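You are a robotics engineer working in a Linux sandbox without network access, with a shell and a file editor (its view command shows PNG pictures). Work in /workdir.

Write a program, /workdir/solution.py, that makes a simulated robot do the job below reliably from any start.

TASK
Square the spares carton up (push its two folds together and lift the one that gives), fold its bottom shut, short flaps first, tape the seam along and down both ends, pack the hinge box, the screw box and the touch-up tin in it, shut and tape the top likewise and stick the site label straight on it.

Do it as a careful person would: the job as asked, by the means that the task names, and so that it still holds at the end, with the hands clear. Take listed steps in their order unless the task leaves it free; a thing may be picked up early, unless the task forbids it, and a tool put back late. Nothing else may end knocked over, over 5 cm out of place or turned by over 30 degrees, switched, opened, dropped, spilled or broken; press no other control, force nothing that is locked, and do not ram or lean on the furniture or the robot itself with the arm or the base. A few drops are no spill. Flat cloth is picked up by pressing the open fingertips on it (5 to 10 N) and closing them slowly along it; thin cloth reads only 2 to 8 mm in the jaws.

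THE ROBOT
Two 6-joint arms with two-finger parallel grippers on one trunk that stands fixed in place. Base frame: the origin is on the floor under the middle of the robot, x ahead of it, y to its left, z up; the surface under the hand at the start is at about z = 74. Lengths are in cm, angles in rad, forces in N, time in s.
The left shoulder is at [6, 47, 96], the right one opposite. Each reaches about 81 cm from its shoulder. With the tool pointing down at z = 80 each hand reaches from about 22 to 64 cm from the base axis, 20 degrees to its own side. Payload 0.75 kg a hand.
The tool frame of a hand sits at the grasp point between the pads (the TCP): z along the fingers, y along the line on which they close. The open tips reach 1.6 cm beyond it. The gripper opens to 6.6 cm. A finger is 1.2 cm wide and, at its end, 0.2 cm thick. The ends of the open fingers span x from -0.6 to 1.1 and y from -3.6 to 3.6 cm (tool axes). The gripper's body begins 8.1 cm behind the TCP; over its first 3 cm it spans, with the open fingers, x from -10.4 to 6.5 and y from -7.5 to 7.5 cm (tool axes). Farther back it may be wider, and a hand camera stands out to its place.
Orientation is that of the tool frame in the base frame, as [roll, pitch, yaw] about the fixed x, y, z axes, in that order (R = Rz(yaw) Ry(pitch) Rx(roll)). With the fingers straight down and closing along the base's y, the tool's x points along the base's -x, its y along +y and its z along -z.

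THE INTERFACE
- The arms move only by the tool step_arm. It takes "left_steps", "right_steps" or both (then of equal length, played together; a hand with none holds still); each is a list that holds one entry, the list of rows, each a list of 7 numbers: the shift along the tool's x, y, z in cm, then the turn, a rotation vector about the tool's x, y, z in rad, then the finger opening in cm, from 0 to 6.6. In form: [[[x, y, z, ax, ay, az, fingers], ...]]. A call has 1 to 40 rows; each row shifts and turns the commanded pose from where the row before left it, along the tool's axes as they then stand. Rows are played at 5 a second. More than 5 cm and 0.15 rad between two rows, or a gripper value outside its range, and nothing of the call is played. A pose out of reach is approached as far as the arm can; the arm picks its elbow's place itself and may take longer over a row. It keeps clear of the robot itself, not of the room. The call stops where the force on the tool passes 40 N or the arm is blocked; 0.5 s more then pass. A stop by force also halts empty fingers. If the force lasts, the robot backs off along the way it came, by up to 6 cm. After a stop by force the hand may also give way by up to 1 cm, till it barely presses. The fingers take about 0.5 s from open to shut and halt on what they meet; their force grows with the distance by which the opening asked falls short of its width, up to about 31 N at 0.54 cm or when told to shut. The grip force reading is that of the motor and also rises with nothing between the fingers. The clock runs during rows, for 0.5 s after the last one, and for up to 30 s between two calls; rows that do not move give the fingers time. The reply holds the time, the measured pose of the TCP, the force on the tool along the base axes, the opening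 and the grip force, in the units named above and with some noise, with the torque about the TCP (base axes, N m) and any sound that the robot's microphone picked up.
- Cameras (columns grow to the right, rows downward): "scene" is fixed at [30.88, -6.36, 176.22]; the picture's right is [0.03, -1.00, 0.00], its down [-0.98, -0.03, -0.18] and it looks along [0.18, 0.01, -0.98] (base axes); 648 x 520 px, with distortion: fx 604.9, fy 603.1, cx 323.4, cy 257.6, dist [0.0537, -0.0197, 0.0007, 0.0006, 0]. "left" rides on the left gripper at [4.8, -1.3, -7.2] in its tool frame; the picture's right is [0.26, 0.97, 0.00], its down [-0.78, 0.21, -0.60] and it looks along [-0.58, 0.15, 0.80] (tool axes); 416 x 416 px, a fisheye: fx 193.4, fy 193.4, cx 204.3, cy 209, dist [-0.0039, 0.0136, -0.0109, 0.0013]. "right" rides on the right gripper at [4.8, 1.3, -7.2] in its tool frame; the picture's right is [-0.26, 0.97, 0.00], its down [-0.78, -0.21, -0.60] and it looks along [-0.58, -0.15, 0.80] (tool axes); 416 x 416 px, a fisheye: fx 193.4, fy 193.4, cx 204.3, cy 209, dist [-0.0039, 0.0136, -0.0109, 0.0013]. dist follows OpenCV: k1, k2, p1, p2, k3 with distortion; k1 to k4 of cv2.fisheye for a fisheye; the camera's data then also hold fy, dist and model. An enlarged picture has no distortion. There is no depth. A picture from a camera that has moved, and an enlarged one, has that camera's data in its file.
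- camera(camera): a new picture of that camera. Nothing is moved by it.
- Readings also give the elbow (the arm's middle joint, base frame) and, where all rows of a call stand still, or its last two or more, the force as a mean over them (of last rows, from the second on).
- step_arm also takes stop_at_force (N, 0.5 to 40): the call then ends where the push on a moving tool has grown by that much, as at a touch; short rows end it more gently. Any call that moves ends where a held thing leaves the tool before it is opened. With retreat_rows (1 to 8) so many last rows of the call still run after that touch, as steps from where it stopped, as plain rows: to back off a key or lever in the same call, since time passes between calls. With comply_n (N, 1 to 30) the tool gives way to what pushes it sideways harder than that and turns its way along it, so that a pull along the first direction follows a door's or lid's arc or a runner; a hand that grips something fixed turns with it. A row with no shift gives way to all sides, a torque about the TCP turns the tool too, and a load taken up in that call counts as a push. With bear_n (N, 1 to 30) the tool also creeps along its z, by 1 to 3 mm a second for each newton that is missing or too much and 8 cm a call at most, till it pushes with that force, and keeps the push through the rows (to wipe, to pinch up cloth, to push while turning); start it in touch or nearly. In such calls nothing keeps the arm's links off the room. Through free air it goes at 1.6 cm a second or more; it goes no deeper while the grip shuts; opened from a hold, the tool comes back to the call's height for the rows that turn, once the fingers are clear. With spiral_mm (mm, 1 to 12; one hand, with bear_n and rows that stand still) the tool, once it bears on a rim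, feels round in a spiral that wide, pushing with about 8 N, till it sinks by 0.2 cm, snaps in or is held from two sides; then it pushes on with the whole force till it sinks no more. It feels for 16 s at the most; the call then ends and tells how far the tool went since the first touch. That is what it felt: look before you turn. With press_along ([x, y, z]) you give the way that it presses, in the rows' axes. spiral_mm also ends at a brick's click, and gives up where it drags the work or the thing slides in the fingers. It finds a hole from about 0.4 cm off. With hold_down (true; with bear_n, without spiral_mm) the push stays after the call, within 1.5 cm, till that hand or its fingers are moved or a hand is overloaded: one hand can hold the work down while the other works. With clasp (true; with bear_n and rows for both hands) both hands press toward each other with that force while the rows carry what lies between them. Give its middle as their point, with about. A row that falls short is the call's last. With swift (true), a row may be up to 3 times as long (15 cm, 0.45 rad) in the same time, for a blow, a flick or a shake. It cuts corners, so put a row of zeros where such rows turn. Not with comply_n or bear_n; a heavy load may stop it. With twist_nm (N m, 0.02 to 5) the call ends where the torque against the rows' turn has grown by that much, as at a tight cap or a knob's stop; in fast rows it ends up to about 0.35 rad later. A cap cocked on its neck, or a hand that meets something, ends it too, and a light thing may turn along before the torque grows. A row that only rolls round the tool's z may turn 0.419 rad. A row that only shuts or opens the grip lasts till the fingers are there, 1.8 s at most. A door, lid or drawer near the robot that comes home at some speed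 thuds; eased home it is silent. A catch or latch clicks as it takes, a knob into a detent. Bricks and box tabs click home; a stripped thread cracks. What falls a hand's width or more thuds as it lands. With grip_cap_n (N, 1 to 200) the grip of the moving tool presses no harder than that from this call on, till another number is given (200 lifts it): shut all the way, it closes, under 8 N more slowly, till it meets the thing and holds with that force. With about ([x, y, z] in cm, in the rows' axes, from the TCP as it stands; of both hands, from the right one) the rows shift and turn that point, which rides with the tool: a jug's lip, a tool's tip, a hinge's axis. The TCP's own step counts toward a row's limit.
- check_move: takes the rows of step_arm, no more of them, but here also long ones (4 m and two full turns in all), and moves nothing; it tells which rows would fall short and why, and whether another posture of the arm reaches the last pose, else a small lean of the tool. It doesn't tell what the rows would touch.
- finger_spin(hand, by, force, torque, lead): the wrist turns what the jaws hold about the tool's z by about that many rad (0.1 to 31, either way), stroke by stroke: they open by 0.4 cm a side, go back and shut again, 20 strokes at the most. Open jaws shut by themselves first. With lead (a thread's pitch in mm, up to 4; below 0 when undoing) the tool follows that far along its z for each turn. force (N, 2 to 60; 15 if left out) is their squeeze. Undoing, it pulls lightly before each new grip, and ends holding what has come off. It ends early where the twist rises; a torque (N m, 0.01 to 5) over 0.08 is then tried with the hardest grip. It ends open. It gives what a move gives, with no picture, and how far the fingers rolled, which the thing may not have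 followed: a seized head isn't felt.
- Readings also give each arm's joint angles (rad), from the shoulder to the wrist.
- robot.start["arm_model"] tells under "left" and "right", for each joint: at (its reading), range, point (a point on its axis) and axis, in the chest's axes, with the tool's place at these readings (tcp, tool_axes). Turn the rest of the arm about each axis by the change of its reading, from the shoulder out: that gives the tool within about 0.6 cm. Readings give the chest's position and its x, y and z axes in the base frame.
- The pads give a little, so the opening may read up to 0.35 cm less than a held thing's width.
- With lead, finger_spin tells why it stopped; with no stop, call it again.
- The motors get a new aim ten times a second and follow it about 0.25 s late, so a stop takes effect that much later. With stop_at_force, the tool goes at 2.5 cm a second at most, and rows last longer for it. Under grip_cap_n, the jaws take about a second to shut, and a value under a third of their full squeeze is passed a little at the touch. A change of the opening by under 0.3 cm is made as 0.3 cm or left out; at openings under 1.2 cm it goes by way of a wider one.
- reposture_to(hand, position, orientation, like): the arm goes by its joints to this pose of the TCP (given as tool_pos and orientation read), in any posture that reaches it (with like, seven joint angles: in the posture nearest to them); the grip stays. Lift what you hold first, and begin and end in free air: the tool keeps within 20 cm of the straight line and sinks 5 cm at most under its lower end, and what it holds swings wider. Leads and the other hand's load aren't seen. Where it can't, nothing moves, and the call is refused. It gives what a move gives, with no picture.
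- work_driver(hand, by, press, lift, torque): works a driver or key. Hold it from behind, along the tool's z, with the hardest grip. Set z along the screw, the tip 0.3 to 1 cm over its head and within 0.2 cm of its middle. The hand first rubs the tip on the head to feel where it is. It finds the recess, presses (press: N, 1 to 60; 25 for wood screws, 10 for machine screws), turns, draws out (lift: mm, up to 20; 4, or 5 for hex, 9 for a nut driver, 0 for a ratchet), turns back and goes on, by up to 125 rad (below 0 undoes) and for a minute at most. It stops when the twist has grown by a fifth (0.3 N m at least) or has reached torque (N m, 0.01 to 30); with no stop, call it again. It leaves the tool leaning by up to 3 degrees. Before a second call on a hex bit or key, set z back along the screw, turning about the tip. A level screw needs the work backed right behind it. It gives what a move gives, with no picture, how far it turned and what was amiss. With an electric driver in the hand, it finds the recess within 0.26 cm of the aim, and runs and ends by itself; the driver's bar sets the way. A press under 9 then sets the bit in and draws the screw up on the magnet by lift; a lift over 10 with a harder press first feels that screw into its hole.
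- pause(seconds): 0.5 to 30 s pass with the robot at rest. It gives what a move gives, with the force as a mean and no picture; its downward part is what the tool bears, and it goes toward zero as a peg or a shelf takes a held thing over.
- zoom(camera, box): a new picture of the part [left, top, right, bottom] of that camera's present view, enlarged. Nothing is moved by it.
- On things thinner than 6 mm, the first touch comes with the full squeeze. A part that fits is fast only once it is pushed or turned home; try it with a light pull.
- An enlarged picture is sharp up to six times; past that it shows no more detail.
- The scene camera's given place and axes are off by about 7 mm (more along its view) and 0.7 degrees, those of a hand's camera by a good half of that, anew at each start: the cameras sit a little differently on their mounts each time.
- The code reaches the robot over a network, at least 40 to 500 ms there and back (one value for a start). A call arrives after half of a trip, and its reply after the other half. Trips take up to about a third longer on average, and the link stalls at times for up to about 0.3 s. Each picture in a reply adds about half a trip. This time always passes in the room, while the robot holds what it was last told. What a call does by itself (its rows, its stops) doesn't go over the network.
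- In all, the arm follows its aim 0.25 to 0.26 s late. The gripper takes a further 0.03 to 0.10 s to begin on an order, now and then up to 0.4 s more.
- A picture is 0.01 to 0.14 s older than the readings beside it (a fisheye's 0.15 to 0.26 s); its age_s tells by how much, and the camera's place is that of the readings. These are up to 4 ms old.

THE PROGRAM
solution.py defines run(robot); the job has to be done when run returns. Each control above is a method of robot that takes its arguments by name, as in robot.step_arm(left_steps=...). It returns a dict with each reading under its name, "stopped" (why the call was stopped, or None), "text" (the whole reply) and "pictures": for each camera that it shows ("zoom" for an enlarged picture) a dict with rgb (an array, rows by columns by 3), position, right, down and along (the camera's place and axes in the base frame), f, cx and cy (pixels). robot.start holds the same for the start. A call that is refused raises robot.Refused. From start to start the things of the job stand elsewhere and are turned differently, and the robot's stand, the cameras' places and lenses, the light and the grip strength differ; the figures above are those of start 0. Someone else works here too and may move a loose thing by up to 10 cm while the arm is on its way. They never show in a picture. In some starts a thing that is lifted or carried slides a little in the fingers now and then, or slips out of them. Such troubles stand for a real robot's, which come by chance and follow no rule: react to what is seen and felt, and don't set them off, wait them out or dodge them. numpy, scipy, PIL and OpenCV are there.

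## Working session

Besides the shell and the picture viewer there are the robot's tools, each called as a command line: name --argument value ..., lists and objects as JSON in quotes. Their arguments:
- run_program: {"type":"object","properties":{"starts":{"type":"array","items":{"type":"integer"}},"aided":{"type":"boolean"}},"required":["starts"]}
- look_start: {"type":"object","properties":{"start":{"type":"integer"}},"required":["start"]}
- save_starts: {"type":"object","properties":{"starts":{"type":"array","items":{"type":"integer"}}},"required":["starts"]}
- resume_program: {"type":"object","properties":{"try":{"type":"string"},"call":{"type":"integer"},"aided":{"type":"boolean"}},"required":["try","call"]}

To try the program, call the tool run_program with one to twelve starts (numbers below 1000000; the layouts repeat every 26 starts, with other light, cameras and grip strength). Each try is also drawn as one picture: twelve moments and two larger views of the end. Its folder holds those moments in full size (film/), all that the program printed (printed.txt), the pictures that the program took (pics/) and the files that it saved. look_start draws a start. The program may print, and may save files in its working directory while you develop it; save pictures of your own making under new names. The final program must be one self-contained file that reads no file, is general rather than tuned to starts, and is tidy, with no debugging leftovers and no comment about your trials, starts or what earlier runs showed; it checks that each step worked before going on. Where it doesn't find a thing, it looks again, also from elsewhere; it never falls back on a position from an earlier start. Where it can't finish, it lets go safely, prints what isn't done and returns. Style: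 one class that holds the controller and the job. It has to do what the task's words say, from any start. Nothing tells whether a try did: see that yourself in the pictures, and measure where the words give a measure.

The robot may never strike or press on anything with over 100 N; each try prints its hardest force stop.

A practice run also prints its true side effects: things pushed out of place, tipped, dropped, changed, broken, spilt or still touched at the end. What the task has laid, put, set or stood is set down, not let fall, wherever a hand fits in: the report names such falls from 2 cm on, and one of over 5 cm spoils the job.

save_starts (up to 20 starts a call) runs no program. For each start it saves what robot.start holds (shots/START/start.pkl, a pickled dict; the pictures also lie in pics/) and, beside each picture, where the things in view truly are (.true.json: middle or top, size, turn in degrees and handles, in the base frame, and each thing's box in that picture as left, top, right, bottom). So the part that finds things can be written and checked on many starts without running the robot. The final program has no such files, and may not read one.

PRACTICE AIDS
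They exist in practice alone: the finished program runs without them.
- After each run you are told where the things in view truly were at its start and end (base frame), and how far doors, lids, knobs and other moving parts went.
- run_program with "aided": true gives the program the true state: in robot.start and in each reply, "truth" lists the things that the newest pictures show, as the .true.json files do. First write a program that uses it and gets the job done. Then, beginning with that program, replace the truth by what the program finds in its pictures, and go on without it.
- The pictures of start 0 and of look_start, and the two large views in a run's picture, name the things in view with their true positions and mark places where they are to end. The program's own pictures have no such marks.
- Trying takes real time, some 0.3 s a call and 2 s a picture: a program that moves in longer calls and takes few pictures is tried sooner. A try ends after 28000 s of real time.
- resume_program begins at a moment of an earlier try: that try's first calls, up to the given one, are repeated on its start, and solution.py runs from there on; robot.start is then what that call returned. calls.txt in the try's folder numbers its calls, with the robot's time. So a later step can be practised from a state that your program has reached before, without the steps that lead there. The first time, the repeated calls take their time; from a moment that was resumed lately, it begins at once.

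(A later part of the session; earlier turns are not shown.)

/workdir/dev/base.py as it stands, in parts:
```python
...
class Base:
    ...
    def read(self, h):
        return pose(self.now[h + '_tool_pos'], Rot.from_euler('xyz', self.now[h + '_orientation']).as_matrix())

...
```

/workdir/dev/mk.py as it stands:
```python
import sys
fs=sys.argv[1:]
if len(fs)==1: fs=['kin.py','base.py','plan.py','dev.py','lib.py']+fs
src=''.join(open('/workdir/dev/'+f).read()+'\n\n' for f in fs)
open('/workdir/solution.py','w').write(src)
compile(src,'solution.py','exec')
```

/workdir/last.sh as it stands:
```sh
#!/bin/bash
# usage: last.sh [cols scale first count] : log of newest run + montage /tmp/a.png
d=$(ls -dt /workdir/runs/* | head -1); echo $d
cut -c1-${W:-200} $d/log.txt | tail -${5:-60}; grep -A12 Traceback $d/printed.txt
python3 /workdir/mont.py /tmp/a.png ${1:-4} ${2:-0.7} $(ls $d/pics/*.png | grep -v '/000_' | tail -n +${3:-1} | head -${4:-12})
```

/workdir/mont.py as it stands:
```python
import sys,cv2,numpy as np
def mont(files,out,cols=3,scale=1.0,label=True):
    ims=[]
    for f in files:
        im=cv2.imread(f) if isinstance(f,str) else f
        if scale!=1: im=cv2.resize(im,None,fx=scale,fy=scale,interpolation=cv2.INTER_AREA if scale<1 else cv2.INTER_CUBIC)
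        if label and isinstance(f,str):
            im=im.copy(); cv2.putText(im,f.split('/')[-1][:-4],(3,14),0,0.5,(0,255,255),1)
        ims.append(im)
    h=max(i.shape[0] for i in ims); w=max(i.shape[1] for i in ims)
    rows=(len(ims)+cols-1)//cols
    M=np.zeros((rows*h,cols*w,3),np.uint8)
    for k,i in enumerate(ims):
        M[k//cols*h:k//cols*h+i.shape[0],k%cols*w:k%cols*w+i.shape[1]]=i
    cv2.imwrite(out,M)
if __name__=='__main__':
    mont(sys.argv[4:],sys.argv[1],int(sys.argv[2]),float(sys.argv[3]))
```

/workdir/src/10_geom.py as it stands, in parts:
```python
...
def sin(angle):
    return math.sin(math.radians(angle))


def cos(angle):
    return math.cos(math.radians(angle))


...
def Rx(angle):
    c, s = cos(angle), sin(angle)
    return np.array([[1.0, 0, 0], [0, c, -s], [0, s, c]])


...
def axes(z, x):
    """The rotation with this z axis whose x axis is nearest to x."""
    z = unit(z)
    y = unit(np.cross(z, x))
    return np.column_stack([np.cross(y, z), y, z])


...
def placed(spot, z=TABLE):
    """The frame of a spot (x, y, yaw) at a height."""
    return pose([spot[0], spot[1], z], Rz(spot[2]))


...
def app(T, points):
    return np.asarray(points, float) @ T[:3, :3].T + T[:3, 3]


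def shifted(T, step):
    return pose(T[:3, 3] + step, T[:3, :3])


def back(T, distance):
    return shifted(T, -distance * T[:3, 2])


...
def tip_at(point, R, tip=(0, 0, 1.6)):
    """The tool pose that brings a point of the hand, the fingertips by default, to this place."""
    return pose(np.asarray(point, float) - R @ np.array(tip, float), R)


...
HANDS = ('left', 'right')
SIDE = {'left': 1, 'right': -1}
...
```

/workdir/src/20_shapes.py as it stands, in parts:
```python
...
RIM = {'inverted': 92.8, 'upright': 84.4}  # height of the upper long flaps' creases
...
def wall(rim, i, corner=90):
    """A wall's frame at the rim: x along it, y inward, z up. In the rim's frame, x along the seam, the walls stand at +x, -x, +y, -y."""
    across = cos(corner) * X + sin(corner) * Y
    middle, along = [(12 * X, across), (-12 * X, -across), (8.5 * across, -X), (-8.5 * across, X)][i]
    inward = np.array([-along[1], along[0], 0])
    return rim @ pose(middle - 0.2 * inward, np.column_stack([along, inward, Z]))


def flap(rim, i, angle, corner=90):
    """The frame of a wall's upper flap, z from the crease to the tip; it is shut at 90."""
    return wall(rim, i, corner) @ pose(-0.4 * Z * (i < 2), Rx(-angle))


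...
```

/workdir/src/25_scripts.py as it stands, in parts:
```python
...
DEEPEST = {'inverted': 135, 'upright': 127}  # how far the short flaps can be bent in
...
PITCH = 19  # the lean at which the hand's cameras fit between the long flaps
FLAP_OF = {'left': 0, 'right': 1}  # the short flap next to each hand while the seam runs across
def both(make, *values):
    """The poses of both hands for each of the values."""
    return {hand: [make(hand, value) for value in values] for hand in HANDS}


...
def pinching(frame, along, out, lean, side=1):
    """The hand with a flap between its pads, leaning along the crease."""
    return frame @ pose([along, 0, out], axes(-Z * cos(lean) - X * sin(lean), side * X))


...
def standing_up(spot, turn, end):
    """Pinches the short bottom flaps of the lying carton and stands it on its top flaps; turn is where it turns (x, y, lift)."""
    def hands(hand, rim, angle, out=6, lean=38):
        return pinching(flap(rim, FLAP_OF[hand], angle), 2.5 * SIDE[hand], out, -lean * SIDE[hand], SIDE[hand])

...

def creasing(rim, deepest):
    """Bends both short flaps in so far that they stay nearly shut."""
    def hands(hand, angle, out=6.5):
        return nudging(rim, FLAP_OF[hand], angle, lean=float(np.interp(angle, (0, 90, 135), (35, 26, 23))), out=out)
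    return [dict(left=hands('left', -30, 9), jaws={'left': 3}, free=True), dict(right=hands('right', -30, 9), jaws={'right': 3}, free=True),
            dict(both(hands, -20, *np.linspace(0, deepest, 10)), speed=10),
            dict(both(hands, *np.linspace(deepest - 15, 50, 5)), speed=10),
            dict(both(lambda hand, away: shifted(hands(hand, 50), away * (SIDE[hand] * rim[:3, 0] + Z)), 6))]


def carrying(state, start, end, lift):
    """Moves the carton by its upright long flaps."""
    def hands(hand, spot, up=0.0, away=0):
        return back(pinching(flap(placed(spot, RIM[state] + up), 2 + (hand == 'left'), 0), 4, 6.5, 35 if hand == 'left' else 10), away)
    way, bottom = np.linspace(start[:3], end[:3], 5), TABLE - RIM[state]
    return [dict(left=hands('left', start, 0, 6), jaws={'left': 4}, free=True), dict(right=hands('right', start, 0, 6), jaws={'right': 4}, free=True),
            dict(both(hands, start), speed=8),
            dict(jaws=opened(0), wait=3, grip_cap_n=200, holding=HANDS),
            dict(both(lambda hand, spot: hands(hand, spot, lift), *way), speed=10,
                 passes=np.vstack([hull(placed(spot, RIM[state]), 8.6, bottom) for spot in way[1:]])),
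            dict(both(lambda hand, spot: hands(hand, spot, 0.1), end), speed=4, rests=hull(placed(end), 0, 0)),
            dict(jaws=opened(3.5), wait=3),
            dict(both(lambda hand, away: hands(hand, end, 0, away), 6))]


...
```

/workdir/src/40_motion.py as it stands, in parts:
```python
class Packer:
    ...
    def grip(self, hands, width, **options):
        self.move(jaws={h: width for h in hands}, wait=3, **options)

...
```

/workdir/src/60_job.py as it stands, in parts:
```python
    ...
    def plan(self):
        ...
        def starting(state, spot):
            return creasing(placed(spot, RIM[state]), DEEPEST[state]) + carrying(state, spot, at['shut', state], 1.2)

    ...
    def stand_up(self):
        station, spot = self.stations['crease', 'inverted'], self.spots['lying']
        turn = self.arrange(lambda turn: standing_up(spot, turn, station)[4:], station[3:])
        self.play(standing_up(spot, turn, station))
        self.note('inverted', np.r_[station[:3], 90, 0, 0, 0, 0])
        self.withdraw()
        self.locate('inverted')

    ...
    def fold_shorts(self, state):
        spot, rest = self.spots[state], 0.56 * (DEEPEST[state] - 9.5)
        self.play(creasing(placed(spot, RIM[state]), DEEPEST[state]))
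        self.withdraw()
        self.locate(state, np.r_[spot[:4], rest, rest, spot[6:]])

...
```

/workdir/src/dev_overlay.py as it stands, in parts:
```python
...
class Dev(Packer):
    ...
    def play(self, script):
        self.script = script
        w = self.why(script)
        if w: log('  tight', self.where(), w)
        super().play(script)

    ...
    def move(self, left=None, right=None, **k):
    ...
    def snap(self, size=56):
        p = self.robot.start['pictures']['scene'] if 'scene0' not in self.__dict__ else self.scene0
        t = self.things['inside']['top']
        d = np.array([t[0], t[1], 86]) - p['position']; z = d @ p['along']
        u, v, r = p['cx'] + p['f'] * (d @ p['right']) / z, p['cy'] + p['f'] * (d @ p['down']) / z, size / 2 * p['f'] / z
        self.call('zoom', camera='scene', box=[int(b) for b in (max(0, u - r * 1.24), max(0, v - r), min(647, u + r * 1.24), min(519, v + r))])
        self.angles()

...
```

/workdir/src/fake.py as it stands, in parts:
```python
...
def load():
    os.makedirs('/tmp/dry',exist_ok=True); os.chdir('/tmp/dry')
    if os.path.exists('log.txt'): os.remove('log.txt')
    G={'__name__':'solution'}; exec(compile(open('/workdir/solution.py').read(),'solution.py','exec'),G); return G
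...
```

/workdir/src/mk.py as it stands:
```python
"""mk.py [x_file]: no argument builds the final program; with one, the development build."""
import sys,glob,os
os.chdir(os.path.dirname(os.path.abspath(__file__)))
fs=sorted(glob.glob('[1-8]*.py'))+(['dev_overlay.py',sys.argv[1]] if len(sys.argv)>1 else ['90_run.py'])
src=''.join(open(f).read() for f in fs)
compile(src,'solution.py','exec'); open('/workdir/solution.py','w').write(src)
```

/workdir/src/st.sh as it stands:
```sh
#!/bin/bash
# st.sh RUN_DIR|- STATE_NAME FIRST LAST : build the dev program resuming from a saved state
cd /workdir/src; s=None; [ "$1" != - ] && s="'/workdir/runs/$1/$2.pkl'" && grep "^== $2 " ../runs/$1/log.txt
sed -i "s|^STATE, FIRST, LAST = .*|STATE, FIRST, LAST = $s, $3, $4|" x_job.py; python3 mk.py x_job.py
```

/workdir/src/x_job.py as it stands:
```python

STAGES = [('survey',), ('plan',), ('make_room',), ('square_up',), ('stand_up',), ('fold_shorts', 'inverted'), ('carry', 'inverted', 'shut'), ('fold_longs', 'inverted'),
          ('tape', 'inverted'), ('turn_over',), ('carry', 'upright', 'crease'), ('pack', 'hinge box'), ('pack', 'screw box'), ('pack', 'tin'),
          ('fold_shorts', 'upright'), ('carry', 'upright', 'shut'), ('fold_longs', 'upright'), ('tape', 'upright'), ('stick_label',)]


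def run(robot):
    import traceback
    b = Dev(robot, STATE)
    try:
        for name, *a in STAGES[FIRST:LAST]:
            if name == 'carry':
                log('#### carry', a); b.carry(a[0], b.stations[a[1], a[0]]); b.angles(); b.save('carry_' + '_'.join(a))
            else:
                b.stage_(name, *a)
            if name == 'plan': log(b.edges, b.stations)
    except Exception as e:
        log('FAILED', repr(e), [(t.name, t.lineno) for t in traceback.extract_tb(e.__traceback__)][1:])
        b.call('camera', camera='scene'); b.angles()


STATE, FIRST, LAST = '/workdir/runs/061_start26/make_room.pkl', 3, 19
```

```bash
cd /workdir && ./last.sh 3 0.6 1 6
```

```text
/workdir/runs/065_start26
[145]  L p[ 36.3  16.3 101.2] e[ 0.1 -0.2  0.2] F[-2.  1.  2.] w3.04
[146]  R p[ 38.7 -19.8 101.2] e[-0.1  0.2  0.1] F[-5. -3. -1.] w3.04
[147]  L p[36.6 12.4 99.6] e[ 0.   0.3 -0.3] F[-4.  5. -1.] w3.04 R p[ 38.5 -15.6  99.8] e[ 0.  -0.1 -0.1] F[-5. -4. -2.] w3.04
       T bbf=0 fbf=1 lbf=-3 rbf=-5 btf=1 ltf=0 rtf=0 bw=96 lw=84 rw=84 | spares [28.5, -1.7, 87.2] y-85.0 t89 | inside [37.0, -1.0, 91.9] y-85.0 tNone
[149]  L p[36.7 10.8 99.4] e[-0.   0.5 -0.3] F[-4.  5. -2.] w3.04 R p[ 38.5 -14.   99.8] e[ 0.2 -0.2  0. ] F[-4. -4. -1.] w3.04
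       T bbf=0 fbf=1 lbf=-2 rbf=-1 btf=0 ltf=0 rtf=-0 bw=114 lw=66 rw=66 | spares [23.6, -2.7, 86.8] y-63.0 t87 | inside [31.0, 1.2, 91.8] y-63.0 tNone
[151]  L p[37.2  9.3 99. ] e[ 0.4  0.6 -0.1] F[-3.  6. -1.] w3.04 R p[ 38.7 -12.7  99.1] e[ 0.4 -0.5 -0.1] F[-5. -6. -1.] w3.04
       T bbf=1 fbf=1 lbf=-4 rbf=1 btf=-2 ltf=0 rtf=-0 bw=124 lw=56 rw=56 | spares [23.7, -0.9, 87.2] y-59.0 t88 | inside [31.0, 3.6, 91.9] y-59.0 tNone
[153]  L p[38.1  8.7 98.2] e[ 1.2  1.5 -0.1] F[-4. 12.  2.] w3.04 R p[ 39.5 -12.4  97.9] e[ 1.4 -1.8 -0.4] F[ -5. -14.  -0.] w3.04
       T bbf=1 fbf=1 lbf=-4 rbf=1 btf=-2 ltf=0 rtf=-0 bw=129 lw=51 rw=51 | spares [24.2, -0.4, 87.3] y-57.0 t89 | inside [31.4, 4.3, 92.0] y-57.0 tNone
[155]  L p[39.1  7.9 97.1] e[ 2.1  2.2 -0.1] F[-0.  6.  1.] w3.01 R p[ 40.3 -11.8  96.7] e[ 2.3 -2.6 -0.5] F[-2. -8. -2.] w3.04
       T bbf=6 fbf=1 lbf=-4 rbf=-3 btf=-1 ltf=0 rtf=-0 bw=138 lw=42 rw=42 | spares [25.3, 0.7, 87.4] y-48.0 t87 | inside [31.4, 6.4, 92.3] y-48.0 tNone
[157]  L p[37.8  5.6 95.7] e[ 0.7  0.9 -0.2] F[-1.  6.  0.] w3.01 R p[38.4 -8.4 95.8] e[ 0.5 -0.3 -0.1] F[-4. -6.  0.] w3.05
       T bbf=4 fbf=1 lbf=-4 rbf=-3 btf=-1 ftf=-0 rtf=-0 bw=154 lw=26 rw=26 | spares [26.3, 1.7, 87.3] y-41.0 t88 | inside [31.6, 8.3, 92.1] y-41.0 tNone
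```

View /tmp/a.png

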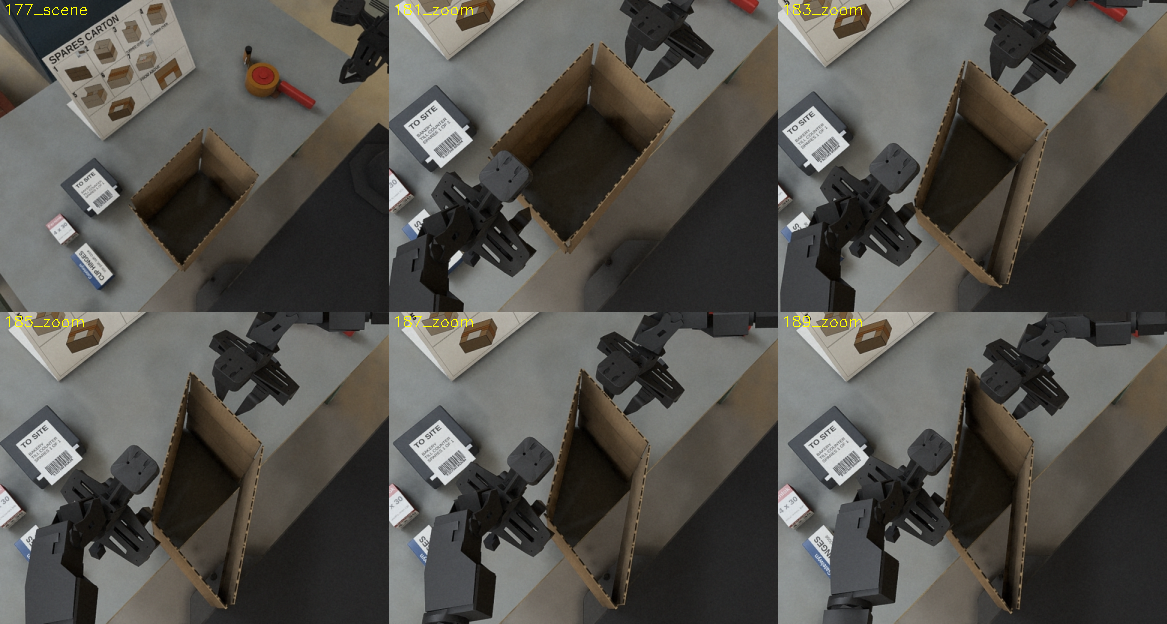

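```bash
cd /workdir/src && cat > x_crease.py <<'E'
def run(robot):
    b = Dev(robot, '/workdir/runs/064_start26/stand_up.pkl')
    b.scene0 = pickle.load(open('/workdir/runs/064_start26/dump/0144_scene.pkl', 'rb'))['pic']
    spot = b.spots['inverted']; rim = placed(spot, RIM['inverted']); corner = spot[3]
    def hands(hand, angle, out=7.2):
        i = FLAP_OF[hand]; lean = float(np.interp(angle, (0, 90, 135), (35, 26, 23)))
        R = wall(rim, i, corner)[:3, :3] @ axes(Y * sin(lean) - Z * cos(lean), -Y)
        return tip_at(app(flap(rim, i, angle, corner), [0, -0.2, out]), R, (0.6 * np.clip((angle + lean - 90) / 20, -1, 1), 0, 1.6))
    b.play([dict(left=hands('left', -30, 9), jaws={'left': 0}, free=True), dict(right=hands('right', -30, 9), jaws={'right': 0}, free=True)])
    for a in (0, 7, 15, 30, 45, 70):
        b.move(**both(hands, a), speed=10); b.snap()
E
python3 mk.py x_crease.py; sed -n 1,200p ../runs/052_start26/log.txt | cut -c1-200 | head -20
```

```text
[211] clasped 7 35 L p[45.6 -4.2 86.3] e[-0.5 -0.3 -1.3] F[ 5.  4. -1.] w5.5 R p[ 37.  -23.1  86.9] e[-0.3 -0.  -0.7] F[-5. -8. -1.] w5.48
       [37.8, -21.7, 87.6] -26.0 90 338.7
[213] lifted L p[45.7 -4.2 90.1] e[-0.4 -0.3  0. ] F[ 3.  4. -3.] w5.5 R p[ 37.  -23.   89.7] e[-0.3  0.1 -0.4] F[-2. -5. -4.] w5.48
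       [37.8, -21.6, 87.6] -26.0 90 339.9
[215] later L p[45.7 -4.2 90.2] e[-0.4 -0.3  0.1] F[ 4.  4. -4.] w5.5 R p[ 37.  -23.   89.7] e[-0.3  0.  -0.4] F[-2. -6. -4.] w5.48
       [37.8, -21.6, 87.6] -26.0 90 342.6
[221] clasped 14 35 L p[45.8 -4.3 86.5] e[-0.4 -0.3 -1.1] F[-0. 16.  1.] w5.5 R p[ 37.1 -23.1  87.1] e[-0.1 -0.  -0.6] F[-10. -15.   3.] w5.48
       [37.8, -21.7, 87.7] -26.0 90 349.1
[223] lifted L p[45.8 -4.4 90.2] e[-0.3 -0.4  0.1] F[ 7. 10. -3.] w5.5 R p[ 37.1 -23.1  89.7] e[-0.1 -0.1 -0.4] F[ -6. -13.  -4.] w5.48
       [37.9, -21.7, 87.6] -26.0 90 350.2
[225] later L p[45.8 -4.4 90.3] e[-0.3 -0.4  0.1] F[ 7. 11. -3.] w5.5 R p[ 37.1 -23.1  89.8] e[-0.1 -0.1 -0.4] F[ -5. -12.  -4.] w5.48
       [37.9, -21.7, 87.6] -26.0 90 352.9
  NOTE 231 stopped in row 9 (left hand): the arm was blocked (hand on something outside); the commanded pose is now the measured one
[231] clasped 21 35 L p[45.9 -4.2 86.7] e[0. 0. 0.] F[-10.   8.   1.] w5.5 R p[ 37.1 -23.1  87.1] e[0. 0. 0.] F[-1. -1.  1.] w5.48
       [37.9, -21.7, 87.6] -26.0 90 360.2
[233] lifted L p[46.1 -3.9 90.3] e[-0.1  0.1  0.2] F[12. -9. -2.] w5.5 R p[ 37.3 -23.   90. ] e[ 0.1  0.  -0.1] F[ 0.  0. -3.] w5.48
       [38.0, -21.6, 87.6] -26.0 90 361.4
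[235] later L p[46.  -3.8 90.2] e[-0.1  0.1  0.1] F[ 13. -10.  -2.] w5.5 R p[ 37.3 -23.   90.1] e[ 0.1  0.  -0.1] F[-0. -0. -4.] w5.48
       [38.0, -21.6, 87.6] -26.0 90 364.1
```

resume_program --try "064_start26" --call 144 --aided true

```text
start 26: the program ran to its end; ended at 329 s after 14 calls; force stops 0; side effects: site carton left bottom is still touched; site carton right bottom is still touched; picture: runs/066_start26/film.png
truly, at the start (base frame, cm): spares carton middle [50.0, -11.5, 74.2], turned -90.0 degrees; hinge box middle [45.9, 22.0, 75.8], turned -91.0 degrees; spares carton inside top [45.5, -11.5, 82.8], turned -90.0 degrees; screw box middle [46.3, 9.3, 75.9], turned -115.0 degrees; touch-up tin middle [33.6, 8.6, 76.0], turned -113.0 degrees; site label middle [60.5, 13.0, 81.5], turned -90.0 degrees; spares carton back bottom flap middle [40.6, -28.5, 75.2], turned to 0.0 degrees (shut 90.0, open 0.0); spares carton back wall middle [50.0, -28.5, 75.2], turned to 178.0 degrees (shut 90.0, open 0.0); spares carton front bottom flap middle [40.6, -11.5, 74.2], turned to 0.0 degrees (shut 90.0, open 0.0); spares carton left bottom flap middle [41.0, -8.0, 74.9], turned to 0.0 degrees (shut 90.0, open 0.0); spares carton left wall middle [50.0, -8.0, 74.9], turned to 2.0 degrees (shut 90.0, open 0.0); spares carton back top flap middle [59.4, -28.5, 75.2], turned to 0.0 degrees (shut 90.0, open 0.0); spares carton front top flap middle [59.4, -11.5, 74.2], turned to 0.0 degrees (shut 90.0, open 0.0); spares carton left top flap middle [59.0, -8.0, 74.9], turned to 0.0 degrees (shut 90.0, open 0.0); label feeder middle [63.1, 13.0, 77.7], turned -90.0 degrees; red tape gun middle [50.9, -53.3, 76.9], turned 5.0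 degrees
truly, at the end (base frame, cm): spares carton middle [28.4, -2.4, 87.2], turned -83.0 degrees; hinge box middle [46.6, 26.4, 75.8], turned 0.0 degrees; spares carton inside top [36.9, -1.4, 91.9], turned -83.0 degrees; screw box middle [60.2, 26.4, 75.9], turned -90.0 degrees; touch-up tin middle [36.7, 36.4, 76.0], turned -113.0 degrees; site label middle [60.5, 13.0, 81.5], turned -90.0 degrees; spares carton right bottom flap middle [38.2, -10.5, 94.1], turned to 62.5 degrees (shut 90.0, open 0.0); spares carton left bottom flap middle [35.6, 6.1, 94.2], turned to 60.5 degrees (shut 90.0, open 0.0); spares carton back bottom flap middle [46.0, -1.9, 97.0], turned to -5.9 degrees (shut 90.0, open 0.0); spares carton right wall middle [38.5, -14.3, 87.4], turned to 84.7 degrees (shut 90.0, open 0.0); spares carton left wall middle [35.7, 9.9, 87.4], turned to 84.7 degrees (shut 90.0, open 0.0); spares carton front bottom flap middle [27.8, -2.5, 96.6], turned to -5.3 degrees (shut 90.0, open 0.0); spares carton back wall middle [45.7, -1.9, 87.6], turned to 95.3 degrees (shut 90.0, open 0.0); spares carton right top flap middle [38.7, -14.1, 78.5], turned to 2.7 degrees (shut 90.0, open 0.0); spares carton left top flap middle [35.9, 9.9, 78.5], turned to 0.2 degrees (shut 90.0, open 0.0); spares carton back top flap middle [45.9, -1.9, 78.3], turned to 0.6 degrees (shut 90.0, open 0.0)
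truly, parts that move: spares carton back bottom flap turns from 90 (shut) to 0 (open) degrees: 0 at the start, -5.9 to 0.1 on the way, -5.9 at the end; spares carton back wall turns from 90 (shut) to 0 (open) degrees: 178 at the start, 95.3 to 178 on the way, 95.3 at the end; spares carton front bottom flap turns from 90 (shut) to 0 (open) degrees: 0 at the start, -5.3 to 0.8 on the way, -5.3 at the end; spares carton left bottom flap turns from 90 (shut) to 0 (open) degrees: 0 at the start, -4 to 60.5 on the way, 60.5 at the end; spares carton left wall turns from 90 (shut) to 0 (open) degrees: 2 at the start, 2 to 84.7 on the way, 84.7 at the end; spares carton back top flap turns from 90 (shut) to 0 (open) degrees: 0 at the start, -0.7 to 1.2 on the way, 0.6 at the end; spares carton front top flap turns from 90 (shut) to 0 (open) degrees: 0 at the start, -0.1 to 0 on the way, -0.1 at the end; spares carton left top flap turns from 90 (shut) to 0 (open) degrees: 0 at the start, 0 to 0.2 on the way, 0.2 at the end
```

```bash
cd /workdir && ./last.sh 3 0.6 2 6
```

```text
/workdir/runs/066_start26
[145]  L p[ 37.   16.4 101.1] e[ 0.  -0.1  0. ] F[-4.  2.  0.] w0.0
[146]  R p[ 37.9 -19.6 101.1] e[-0.2  0.3  0.1] F[-4. -3. -1.] w0.0
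[147]  L p[ 36.8  12.3 100.5] e[-0.   0.2 -0.1] F[-4.  4. -1.] w0.0 R p[ 38.3 -15.7 100.5] e[ 0.  -0.2 -0. ] F[-4. -4. -1.] w0.0
       T bbf=0 fbf=1 lbf=-3 rbf=-5 btf=1 ltf=0 rtf=0 bw=96 lw=84 rw=84 | spares [28.9, -1.7, 87.2] y-87.0 t89 | inside [37.4, -1.2, 91.9] y-87.0 tNone
[149]  L p[ 36.9  11.7 100.4] e[ 0.2  0.5 -0.2] F[-4.  6.  0.] w0.0 R p[ 38.5 -15.1 100.5] e[ 0.2 -0.5 -0. ] F[-4. -6. -1.] w0.0
       T bbf=0 fbf=1 lbf=1 rbf=-0 btf=1 ltf=0 rtf=0 bw=96 lw=84 rw=84 | spares [28.8, -1.6, 87.2] y-87.0 t89 | inside [37.3, -1.1, 91.9] y-87.0 tNone
[151]  L p[ 37.1  10.7 100.3] e[ 0.5  0.6 -0.1] F[-4.  6. -2.] w0.0 R p[ 38.7 -14.2 100.3] e[ 0.4 -0.6 -0.1] F[-4. -6. -1.] w0.0
       T bbf=0 fbf=1 lbf=8 rbf=8 btf=0 ltf=0 rtf=0 bw=97 lw=83 rw=83 | spares [28.7, -1.7, 87.2] y-86.0 t89 | inside [37.3, -1.1, 91.9] y-86.0 tNone
[153]  L p[37.5  9.4 99.7] e[ 0.9  1.  -0. ] F[-4.  9.  0.] w0.0 R p[ 39.2 -12.9  99.8] e[ 0.8 -1.   0. ] F[-4. -8. -0.] w0.0
       T bbf=-1 fbf=-1 lbf=18 rbf=20 btf=-1 ltf=0 rtf=0 bw=99 lw=81 rw=81 | spares [28.2, -1.7, 87.2] y-84.0 t89 | inside [36.7, -0.8, 91.9] y-84.0 tNone
[155]  L p[37.6  7.8 98.8] e[ 1.1  1.2 -0. ] F[-3. 10.  3.] w0.0 R p[ 39.4 -11.1  98.9] e[ 0.9 -1.   0.1] F[ -5. -10.   2.] w0.0
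       T bbf=-4 fbf=-4 lbf=34 rbf=36 btf=-1 ltf=0 rtf=0 bw=99 lw=81 rw=81 | spares [28.2, -1.7, 87.2] y-84.0 t89 | inside [36.7, -0.8, 91.9] y-84.0 tNone
[157]  L p[38.1  5.8 96.8] e[1.6 1.5 0.2] F[-3. 11.  4.] w0.0 R p[39.5 -8.8 96.8] e[ 0.9 -1.   0.2] F[ -6. -11.   4.] w0.0
       T bbf=-6 fbf=-5 lbf=60 rbf=62 btf=1 ltf=0 rtf=3 bw=95 lw=85 rw=85 | spares [28.4, -2.4, 87.2] y-83.0 t89 | inside [36.9, -1.4, 91.9] y-83.0 tNone
```

```bash
cd /workdir/src && cat > x_crease.py <<'E'
def run(robot):
    b = Dev(robot, '/workdir/runs/064_start26/stand_up.pkl')
    b.scene0 = pickle.load(open('/workdir/runs/064_start26/dump/0144_scene.pkl', 'rb'))['pic']
    spot = b.spots['inverted']; rim = placed(spot, RIM['inverted']); corner = spot[3]
    def A(hand, angle, out=7.2, along=0):
        i = FLAP_OF[hand]; lean = float(np.interp(angle, (0, 90, 135), (35, 26, 23)))
        R = wall(rim, i, corner)[:3, :3] @ axes(Y * sin(lean) - Z * cos(lean), -Y)
        return tip_at(app(flap(rim, i, angle, corner), [along, -0.2, out]), R, (0.6 * np.clip((angle + lean - 90) / 20, -1, 1), 0, 1.6))
    def B(hand, angle, out=7.2, along=0):
        i = FLAP_OF[hand]; lean = 15
        R = wall(rim, i, corner)[:3, :3] @ axes(Y * sin(lean) - Z * cos(lean), -SIDE[hand] * X)
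        s = np.sign((R[:, 1] @ wall(rim, i, corner)[:3, 1]))
        return tip_at(app(flap(rim, i, angle, corner), [along, -0.2, out]), R, (0, -s * 2.5, 1.6))
    for style, jaw, first in ((A, 0, -30), (B, 5, -15)):
        up = lambda h: shifted(style(h, first), 5 * Z)
        b.play([dict(left=up('left'), jaws={'left': jaw}, free=True), dict(right=up('right'), jaws={'right': jaw}, free=True)])
        b.move(**both(style, first, 0, 15), speed=10); b.snap()
        for al in (-1.5, -3, 0):
            b.move(**both(lambda h, a: style(h, a, along=al), 15), speed=4); b.snap()
        b.move(**both(style, first), speed=10); b.move(**both(lambda h, _: up(h), 0)); b.snap()
E
python3 mk.py x_crease.py
```

```text
(no output)
```

resume_program --try "064_start26" --call 144 --aided true

```text
start 26: the program ran to its end; ended at 348 s after 26 calls; force stops 0; side effects: none; picture: runs/067_start26/film.png
truly, at the start (base frame, cm): spares carton middle [50.0, -11.5, 74.2], turned -90.0 degrees; hinge box middle [45.9, 22.0, 75.8], turned -91.0 degrees; spares carton inside top [45.5, -11.5, 82.8], turned -90.0 degrees; screw box middle [46.3, 9.3, 75.9], turned -115.0 degrees; touch-up tin middle [33.6, 8.6, 76.0], turned -113.0 degrees; site label middle [60.5, 13.0, 81.5], turned -90.0 degrees; spares carton back bottom flap middle [40.6, -28.5, 75.2], turned to 0.0 degrees (shut 90.0, open 0.0); spares carton back wall middle [50.0, -28.5, 75.2], turned to 178.0 degrees (shut 90.0, open 0.0); spares carton front bottom flap middle [40.6, -11.5, 74.2], turned to 0.0 degrees (shut 90.0, open 0.0); spares carton left bottom flap middle [41.0, -8.0, 74.9], turned to 0.0 degrees (shut 90.0, open 0.0); spares carton left wall middle [50.0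, -8.0, 74.9], turned to 2.0 degrees (shut 90.0, open 0.0); spares carton back top flap middle [59.4, -28.5, 75.2], turned to 0.0 degrees (shut 90.0, open 0.0); spares carton front top flap middle [59.4, -11.5, 74.2], turned to 0.0 degrees (shut 90.0, open 0.0); spares carton left top flap middle [59.0, -8.0, 74.9], turned to 0.0 degrees (shut 90.0, open 0.0); label feeder middle [63.1, 13.0, 77.7], turned -90.0 degrees; red tape gun middle [50.9, -53.3, 76.9], turned 5.0 degrees
truly, at the end (base frame, cm): spares carton middle [26.4, 0.6, 87.1], turned -75.0 degrees; hinge box middle [46.6, 26.4, 75.8], turned 0.0 degrees; spares carton inside top [34.6, 2.9, 91.9], turned -75.0 degrees; screw box middle [60.2, 26.4, 75.9], turned -90.0 degrees; touch-up tin middle [36.7, 36.4, 76.0], turned -113.0 degrees; site label middle [60.5, 13.0, 81.5], turned -90.0 degrees; spares carton right bottom flap middle [37.6, -12.8, 96.5], turned to 1.3 degrees (shut 90.0, open 0.0); spares carton left bottom flap middle [31.4, 10.5, 96.3], turned to 1.4 degrees (shut 90.0, open 0.0); spares carton back bottom flap middle [43.0, -2.9, 97.1], turned to -1.0 degrees (shut 90.0, open 0.0); spares carton front bottom flap middle [25.9, 0.6, 96.5], turned to -1.1 degrees (shut 90.0, open 0.0); spares carton right wall middle [37.9, -12.9, 87.5], turned to 62.6 degrees (shut 90.0, open 0.0); spares carton left wall middle [31.8, 10.6, 87.3], turned to 62.6 degrees (shut 90.0, open 0.0); spares carton back wall middle [43.3, -2.9, 87.7], turned to 117.4 degrees (shut 90.0, open 0.0); spares carton right top flap middle [38.2, -12.9, 78.6], turned to -0.0 degrees (shut 90.0, open 0.0); spares carton left top flap middle [32.1, 10.6, 78.3], turned to 0.2 degrees (shut 90.0, open 0.0);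 spares carton back top flap middle [43.6, -2.9, 78.4], turned to 0.5 degrees (shut 90.0, open 0.0)
truly, parts that move: spares carton back bottom flap turns from 90 (shut) to 0 (open) degrees: 0 at the start, -1 to 0.1 on the way, -1 at the end; spares carton back wall turns from 90 (shut) to 0 (open) degrees: 178 at the start, 95.4 to 178 on the way, 117.4 at the end; spares carton front bottom flap turns from 90 (shut) to 0 (open) degrees: 0 at the start, -1.1 to 0.8 on the way, -1.1 at the end; spares carton left bottom flap turns from 90 (shut) to 0 (open) degrees: 0 at the start, -4 to 8.6 on the way, 1.4 at the end; spares carton left wall turns from 90 (shut) to 0 (open) degrees: 2 at the start, 2 to 84.6 on the way, 62.6 at the end; spares carton back top flap turns from 90 (shut) to 0 (open) degrees: 0 at the start, 0 to 1.2 on the way, 0.5 at the end; spares carton front top flap turns from 90 (shut) to 0 (open) degrees: 0 at the start, -0.1 to 0 on the way, -0.1 at the end; spares carton left top flap turns from 90 (shut) to 0 (open) degrees: 0 at the start, 0 to 0.2 on the way, 0.2 at the end
```

```bash
cd /workdir && ./last.sh 5 0.45 2 10
```

```text
/workdir/runs/067_start26
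[145]  L p[ 36.9  15.5 104.5] e[ 0.  -0.1 -0. ] F[-4.  2.  0.] w0.0
[146]  R p[ 37.9 -18.7 104.5] e[-0.3  0.3 -0. ] F[-4. -4. -2.] w0.0
[147]  L p[ 37.1  10.7 100.3] e[ 0.4  0.5 -0.1] F[-5.  7. -1.] w0.0 R p[ 38.8 -14.1 100.4] e[ 0.4 -0.5  0. ] F[-5. -6. -2.] w0.0
       T bbf=0 fbf=1 lbf=8 rbf=8 btf=1 ltf=0 rtf=0 bw=96 lw=84 rw=84 | spares [28.7, -1.7, 87.2] y-86.0 t89 | inside [37.3, -1.2, 91.9] y-86.0 tNone
[149]  L p[ 38.4  10.6 100.4] e[ 0.2  0.5 -0. ] F[-5.  6. -2.] w0.0 R p[ 37.2 -14.  100.6] e[ 0.4 -0.4  0.2] F[7. 2. 1.] w0.0
       T bbf=0 fbf=1 lbf=9 rbf=8 btf=0 ltf=0 rtf=0 bw=97 lw=83 rw=83 | spares [28.6, -1.7, 87.2] y-86.0 t89 | inside [37.1, -1.0, 91.9] y-86.0 tNone
[151]  L p[ 39.9  10.5 100.4] e[0.2 0.4 0. ] F[-5.  4. -2.] w0.0 R p[ 35.6 -13.7 100.5] e[ 0.2 -0.2  0.1] F[5. 3. 1.] w0.0
       T bbf=0 fbf=1 lbf=6 rbf=6 btf=0 ltf=0 rtf=-0 bw=105 lw=75 rw=75 | spares [28.4, -0.5, 87.2] y-85.0 t88 | inside [36.9, 0.3, 91.9] y-85.0 tNone
[153]  L p[ 36.8  10.5 100.4] e[0.1 0.4 0. ] F[ 6. -4.  1.] w0.0 R p[ 38.4 -13.8 100.4] e[ 0.  -0.2 -0. ] F[-6. -4. -1.] w0.0
       T bbf=-0 fbf=0 lbf=5 rbf=5 btf=0 ltf=0 rtf=-0 bw=112 lw=68 rw=68 | spares [26.7, -0.4, 87.2] y-77.0 t88 | inside [35.0, 1.6, 91.9] y-77.0 tNone
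[155]  L p[36.8 15.6 99.5] e[-0.1 -0.   0. ] F[ 5. -3.  0.] w0.0 R p[ 38.2 -19.   99.6] e[0.1 0.  0.1] F[ 6.  4. -0.] w0.0
[156]  L p[ 36.8  15.8 104.5] e[-0.1  0.1  0. ] F[ 0.  0. -3.] w0.0 R p[ 38.1 -19.1 104.6] e[ 0.  -0.1  0.1] F[-0.  1. -3.] w0.0
       T bbf=-0 fbf=0 lbf=1 rbf=1 btf=0 ltf=0 rtf=-0 bw=112 lw=68 rw=68 | spares [26.7, -0.4, 87.1] y-77.0 t88 | inside [35.0, 1.6, 91.9] y-77.0 tNone
[158]  L p[ 36.9  10.4 106.6] e[ 0.2 -0.1  0.1] F[-4.  6. -2.] w4.99
[159]  R p[ 38.4 -14.  106.8] e[ 0.1 -0.   0.3] F[-5. -4. -3.] w4.98
[160]  L p[ 36.7   7.1 101.5] e[ 0.2  0.4 -0.1] F[-5.  8. -1.] w5.02 R p[ 38.7 -10.7 101.3] e[ 0.2 -0.5 -0.3] F[-5. -7. -4.] w5.02
       T bbf=-0 fbf=-0 lbf=6 rbf=7 btf=0 ltf=0 rtf=0 bw=112 lw=68 rw=68 | spares [26.8, -0.5, 87.2] y-77.0 t89 | inside [35.1, 1.5, 91.9] y-77.0 tNone
[162]  L p[ 38.3   7.3 101.4] e[ 0.3  0.6 -0.2] F[-7.  8. -3.] w5.02 R p[ 37.4 -10.6 101.4] e[ 0.4 -0.5 -0.2] F[6. 5. 1.] w5.02
       T bbf=-0 fbf=-1 lbf=7 rbf=7 btf=1 ltf=0 rtf=0 bw=112 lw=68 rw=68 | spares [27.2, 1.0, 87.2] y-84.0 t88 | inside [35.7, 2.0, 91.9] y-84.0 tNone
[164]  L p[ 39.7   7.2 101.5] e[ 0.2  0.6 -0.1] F[-6.  8. -4.] w5.02 R p[ 35.8 -10.5 101.4] e[ 0.3 -0.4 -0.2] F[6. 5. 1.] w5.02
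       T bbf=-0 fbf=-1 lbf=7 rbf=7 btf=1 ltf=0 rtf=0 bw=112 lw=68 rw=68 | spares [27.8, 2.6, 87.2] y-92.0 t88 | inside [36.3, 2.4, 92.0] y-92.0 tNone
[166]  L p[ 36.7   7.2 101.7] e[0.1 0.4 0.1] F[ 6. -6.  2.] w5.02 R p[ 38.6 -10.4 101.3] e[ 0.1 -0.2 -0.3] F[-6. -7. -2.] w5.02
       T bbf=-1 fbf=-1 lbf=6 rbf=6 btf=1 ltf=0 rtf=-0 bw=117 lw=63 rw=63 | spares [26.7, 0.6, 87.3] y-76.0 t89 | inside [35.0, 2.7, 91.9] y-76.0 tNone
[168]  L p[ 36.6  10.6 101.6] e[-0.1  0.1  0.1] F[ 5. -7.  1.] w4.99 R p[ 38.4 -13.9 101.5] e[ 0.  0. -0.] F[7. 6. 2.] w4.98
[169]  L p[ 36.7  10.7 106.4] e[-0.   0.2 -0.1] F[-5.  5. -2.] w4.99 R p[ 38.4 -14.  106.4] e[ 0.  -0.1 -0.1] F[-2. -2. -2.] w4.98
       T bbf=-1 fbf=-1 lbf=1 rbf=1 btf=0 ltf=0 rtf=-0 bw=117 lw=63 rw=63 | spares [26.4, 0.6, 87.1] y-75.0 t88 | inside [34.6, 2.9, 91.9] y-75.0 tNone
```

```bash
cd /workdir/src
python3 - <<'E'
import re
s=open('25_scripts.py').read()
a=s.index('def creasing'); b=s.index('def carrying')
s=s[:a]+'''def creasing(state, spot):
    """Bends both short flaps in so far that they stay nearly shut; it takes the pads' grip to keep the tube from shearing."""
    def hands(hand, angle):
        side, pitch = SIDE[hand], np.interp(angle, (70, 115), (0, PITCH))
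        R = wall(rim, FLAP_OF[hand], spot[3])[:3, :3] @ Rx(np.interp(angle, (0, 90), (12, 20)))
        return tip_at(app(flap(rim, FLAP_OF[hand], angle, spot[3]), [-1.4 * side * pitch / PITCH, -0.2, 6.8]),
                      R @ axes(-side * X * sin(pitch) - Z * cos(pitch), side * X), (0, 2 * side, 1.6))

    def bending(angles):
        return {hand: [flap(rim, FLAP_OF[hand], angle)[:3, 1] * np.interp(angle, (first, 20, 135), (0, 3, 8)) for angle in angles] for hand in HANDS}
    rim, first = placed(spot, RIM[state]), min(5, *np.r_[spot, 0, 0][4:6]) - 13
    down, up = np.linspace(first, DEEPEST[state], 11), np.linspace(DEEPEST[state] - 15, 50, 5)
    return [dict(left=back(hands('left', first), 6), jaws={'left': 4}, free=True), dict(right=back(hands('right', first), 6), jaws={'right': 4}, free=True),
            dict(both(hands, *down), push=bending(down), speed=10),
            dict(both(hands, *up), push=bending([70, 20, first]), speed=10),
            dict(both(lambda hand, away: back(hands(hand, 50), away), 7))]


'''+s[b:]
s=s.replace('''    def hands(hand, rim, angle, out=6, lean=38):
        return pinching(flap(rim, FLAP_OF[hand], angle), 2.5''','''    def hands(hand, rim, angle, out=6, lean=38):
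        return pinching(flap(rim, FLAP_OF[hand], angle, 93), 2.5''')
open('25_scripts.py','w').write(s)
s=open('60_job.py').read()
s=s.replace("return creasing(placed(spot, RIM[state]), DEEPEST[state]) + carrying","return creasing(state, np.r_[spot[:3], 90]) + carrying")
s=s.replace("self.play(creasing(placed(spot, RIM[state]), DEEPEST[state]))","self.play(creasing(state, spot))")
open('60_job.py','w').write(s)
E
./st.sh 064_start26 square_up 4 19
```

```text
== square_up call 132 t 283
```

resume_program --try "064_start26" --call 132 --aided true

```text
start 26: the program ran to its end; ended at 461 s after 68 calls; force stops 0; side effects: site carton back bottom is still touched; site carton front bottom is still touched; site tape gun is still touched; picture: runs/068_start26/film.png
truly, at the start (base frame, cm): spares carton middle [50.0, -11.5, 74.2], turned -90.0 degrees; hinge box middle [45.9, 22.0, 75.8], turned -91.0 degrees; spares carton inside top [45.5, -11.5, 82.8], turned -90.0 degrees; screw box middle [46.3, 9.3, 75.9], turned -115.0 degrees; touch-up tin middle [33.6, 8.6, 76.0], turned -113.0 degrees; site label middle [60.5, 13.0, 81.5], turned -90.0 degrees; spares carton back bottom flap middle [40.6, -28.5, 75.2], turned to 0.0 degrees (shut 90.0, open 0.0); spares carton back wall middle [50.0, -28.5, 75.2], turned to 178.0 degrees (shut 90.0, open 0.0); spares carton front bottom flap middle [40.6, -11.5, 74.2], turned to 0.0 degrees (shut 90.0, open 0.0); spares carton left bottom flap middle [41.0, -8.0, 74.9], turned to 0.0 degrees (shut 90.0, open 0.0); spares carton left wall middle [50.0, -8.0, 74.9], turned to 2.0 degrees (shut 90.0, open 0.0); spares carton back top flap middle [59.4, -28.5, 75.2], turned to 0.0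 degrees (shut 90.0, open 0.0); spares carton front top flap middle [59.4, -11.5, 74.2], turned to 0.0 degrees (shut 90.0, open 0.0); spares carton left top flap middle [59.0, -8.0, 74.9], turned to 0.0 degrees (shut 90.0, open 0.0); label feeder middle [63.1, 13.0, 77.7], turned -90.0 degrees; red tape gun middle [50.9, -53.3, 76.9], turned 5.0 degrees
truly, at the end (base frame, cm): hinge box middle [46.6, 26.4, 75.8], turned 0.0 degrees; spares carton inside top [42.7, -13.3, 92.1], turned -23.0 degrees; screw box middle [60.2, 26.4, 75.9], turned -90.0 degrees; touch-up tin middle [36.7, 36.4, 76.0], turned -113.0 degrees; site label middle [60.5, 13.0, 81.5], turned -90.0 degrees; spares carton left bottom flap middle [35.7, -10.4, 92.3], turned to 90.0 degrees (shut 90.0, open 0.0); red tape gun middle [59.6, -20.4, 106.6], turned -3.0 degrees; spares carton back bottom flap middle [45.0, -9.5, 92.7], turned to 90.3 degrees (shut 90.0, open 0.0); spares carton front bottom flap middle [41.0, -17.3, 92.7], turned to 90.3 degrees (shut 90.0, open 0.0); spares carton left wall middle [31.8, -8.5, 87.6], turned to 87.9 degrees (shut 90.0, open 0.0); spares carton back wall middle [46.7, -5.6, 87.6], turned to 92.1 degrees (shut 90.0, open 0.0); spares carton right bottom flap middle [50.3, -16.4, 92.3], turned to 90.0 degrees (shut 90.0, open 0.0); spares carton left top flap middle [31.8, -8.5, 78.6], turned to 0.1 degrees (shut 90.0, open 0.0); spares carton back top flap middle [46.8, -5.5, 78.3], turned to -1.3 degrees (shut 90.0, open 0.0); spares carton right wall middle [54.2, -18.2, 87.6], turned to 87.9 degrees (shut 90.0, open 0.0); carton leaflet middle [84.9, -20.0, 87.3], turned -90.0 degrees
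truly, parts that move: spares carton back bottom flap turns from 90 (shut) to 0 (open) degrees: 0 at the start, -1.4 to 90.3 on the way, 90.3 at the end; spares carton back wall turns from 90 (shut) to 0 (open) degrees: 178 at the start, 45 to 178 on the way, 92.1 at the end; spares carton front bottom flap turns from 90 (shut) to 0 (open) degrees: 0 at the start, -2.2 to 90.3 on the way, 90.3 at the end; spares carton left bottom flap turns from 90 (shut) to 0 (open) degrees: 0 at the start, -17.5 to 136.1 on the way, 90 at the end; spares carton left wall turns from 90 (shut) to 0 (open) degrees: 2 at the start, 2 to 135 on the way, 87.9 at the end; spares carton back top flap turns from 90 (shut) to 0 (open) degrees: 0 at the start, -1.6 to 7.6 on the way, -1.3 at the end; spares carton front top flap turns from 90 (shut) to 0 (open) degrees: 0 at the start, -4.5 to 4.5 on the way, 4.2 at the end; spares carton left top flap turns from 90 (shut) to 0 (open) degrees: 0 at the start, 0 to 0.3 on the way, 0.1 at the end
```

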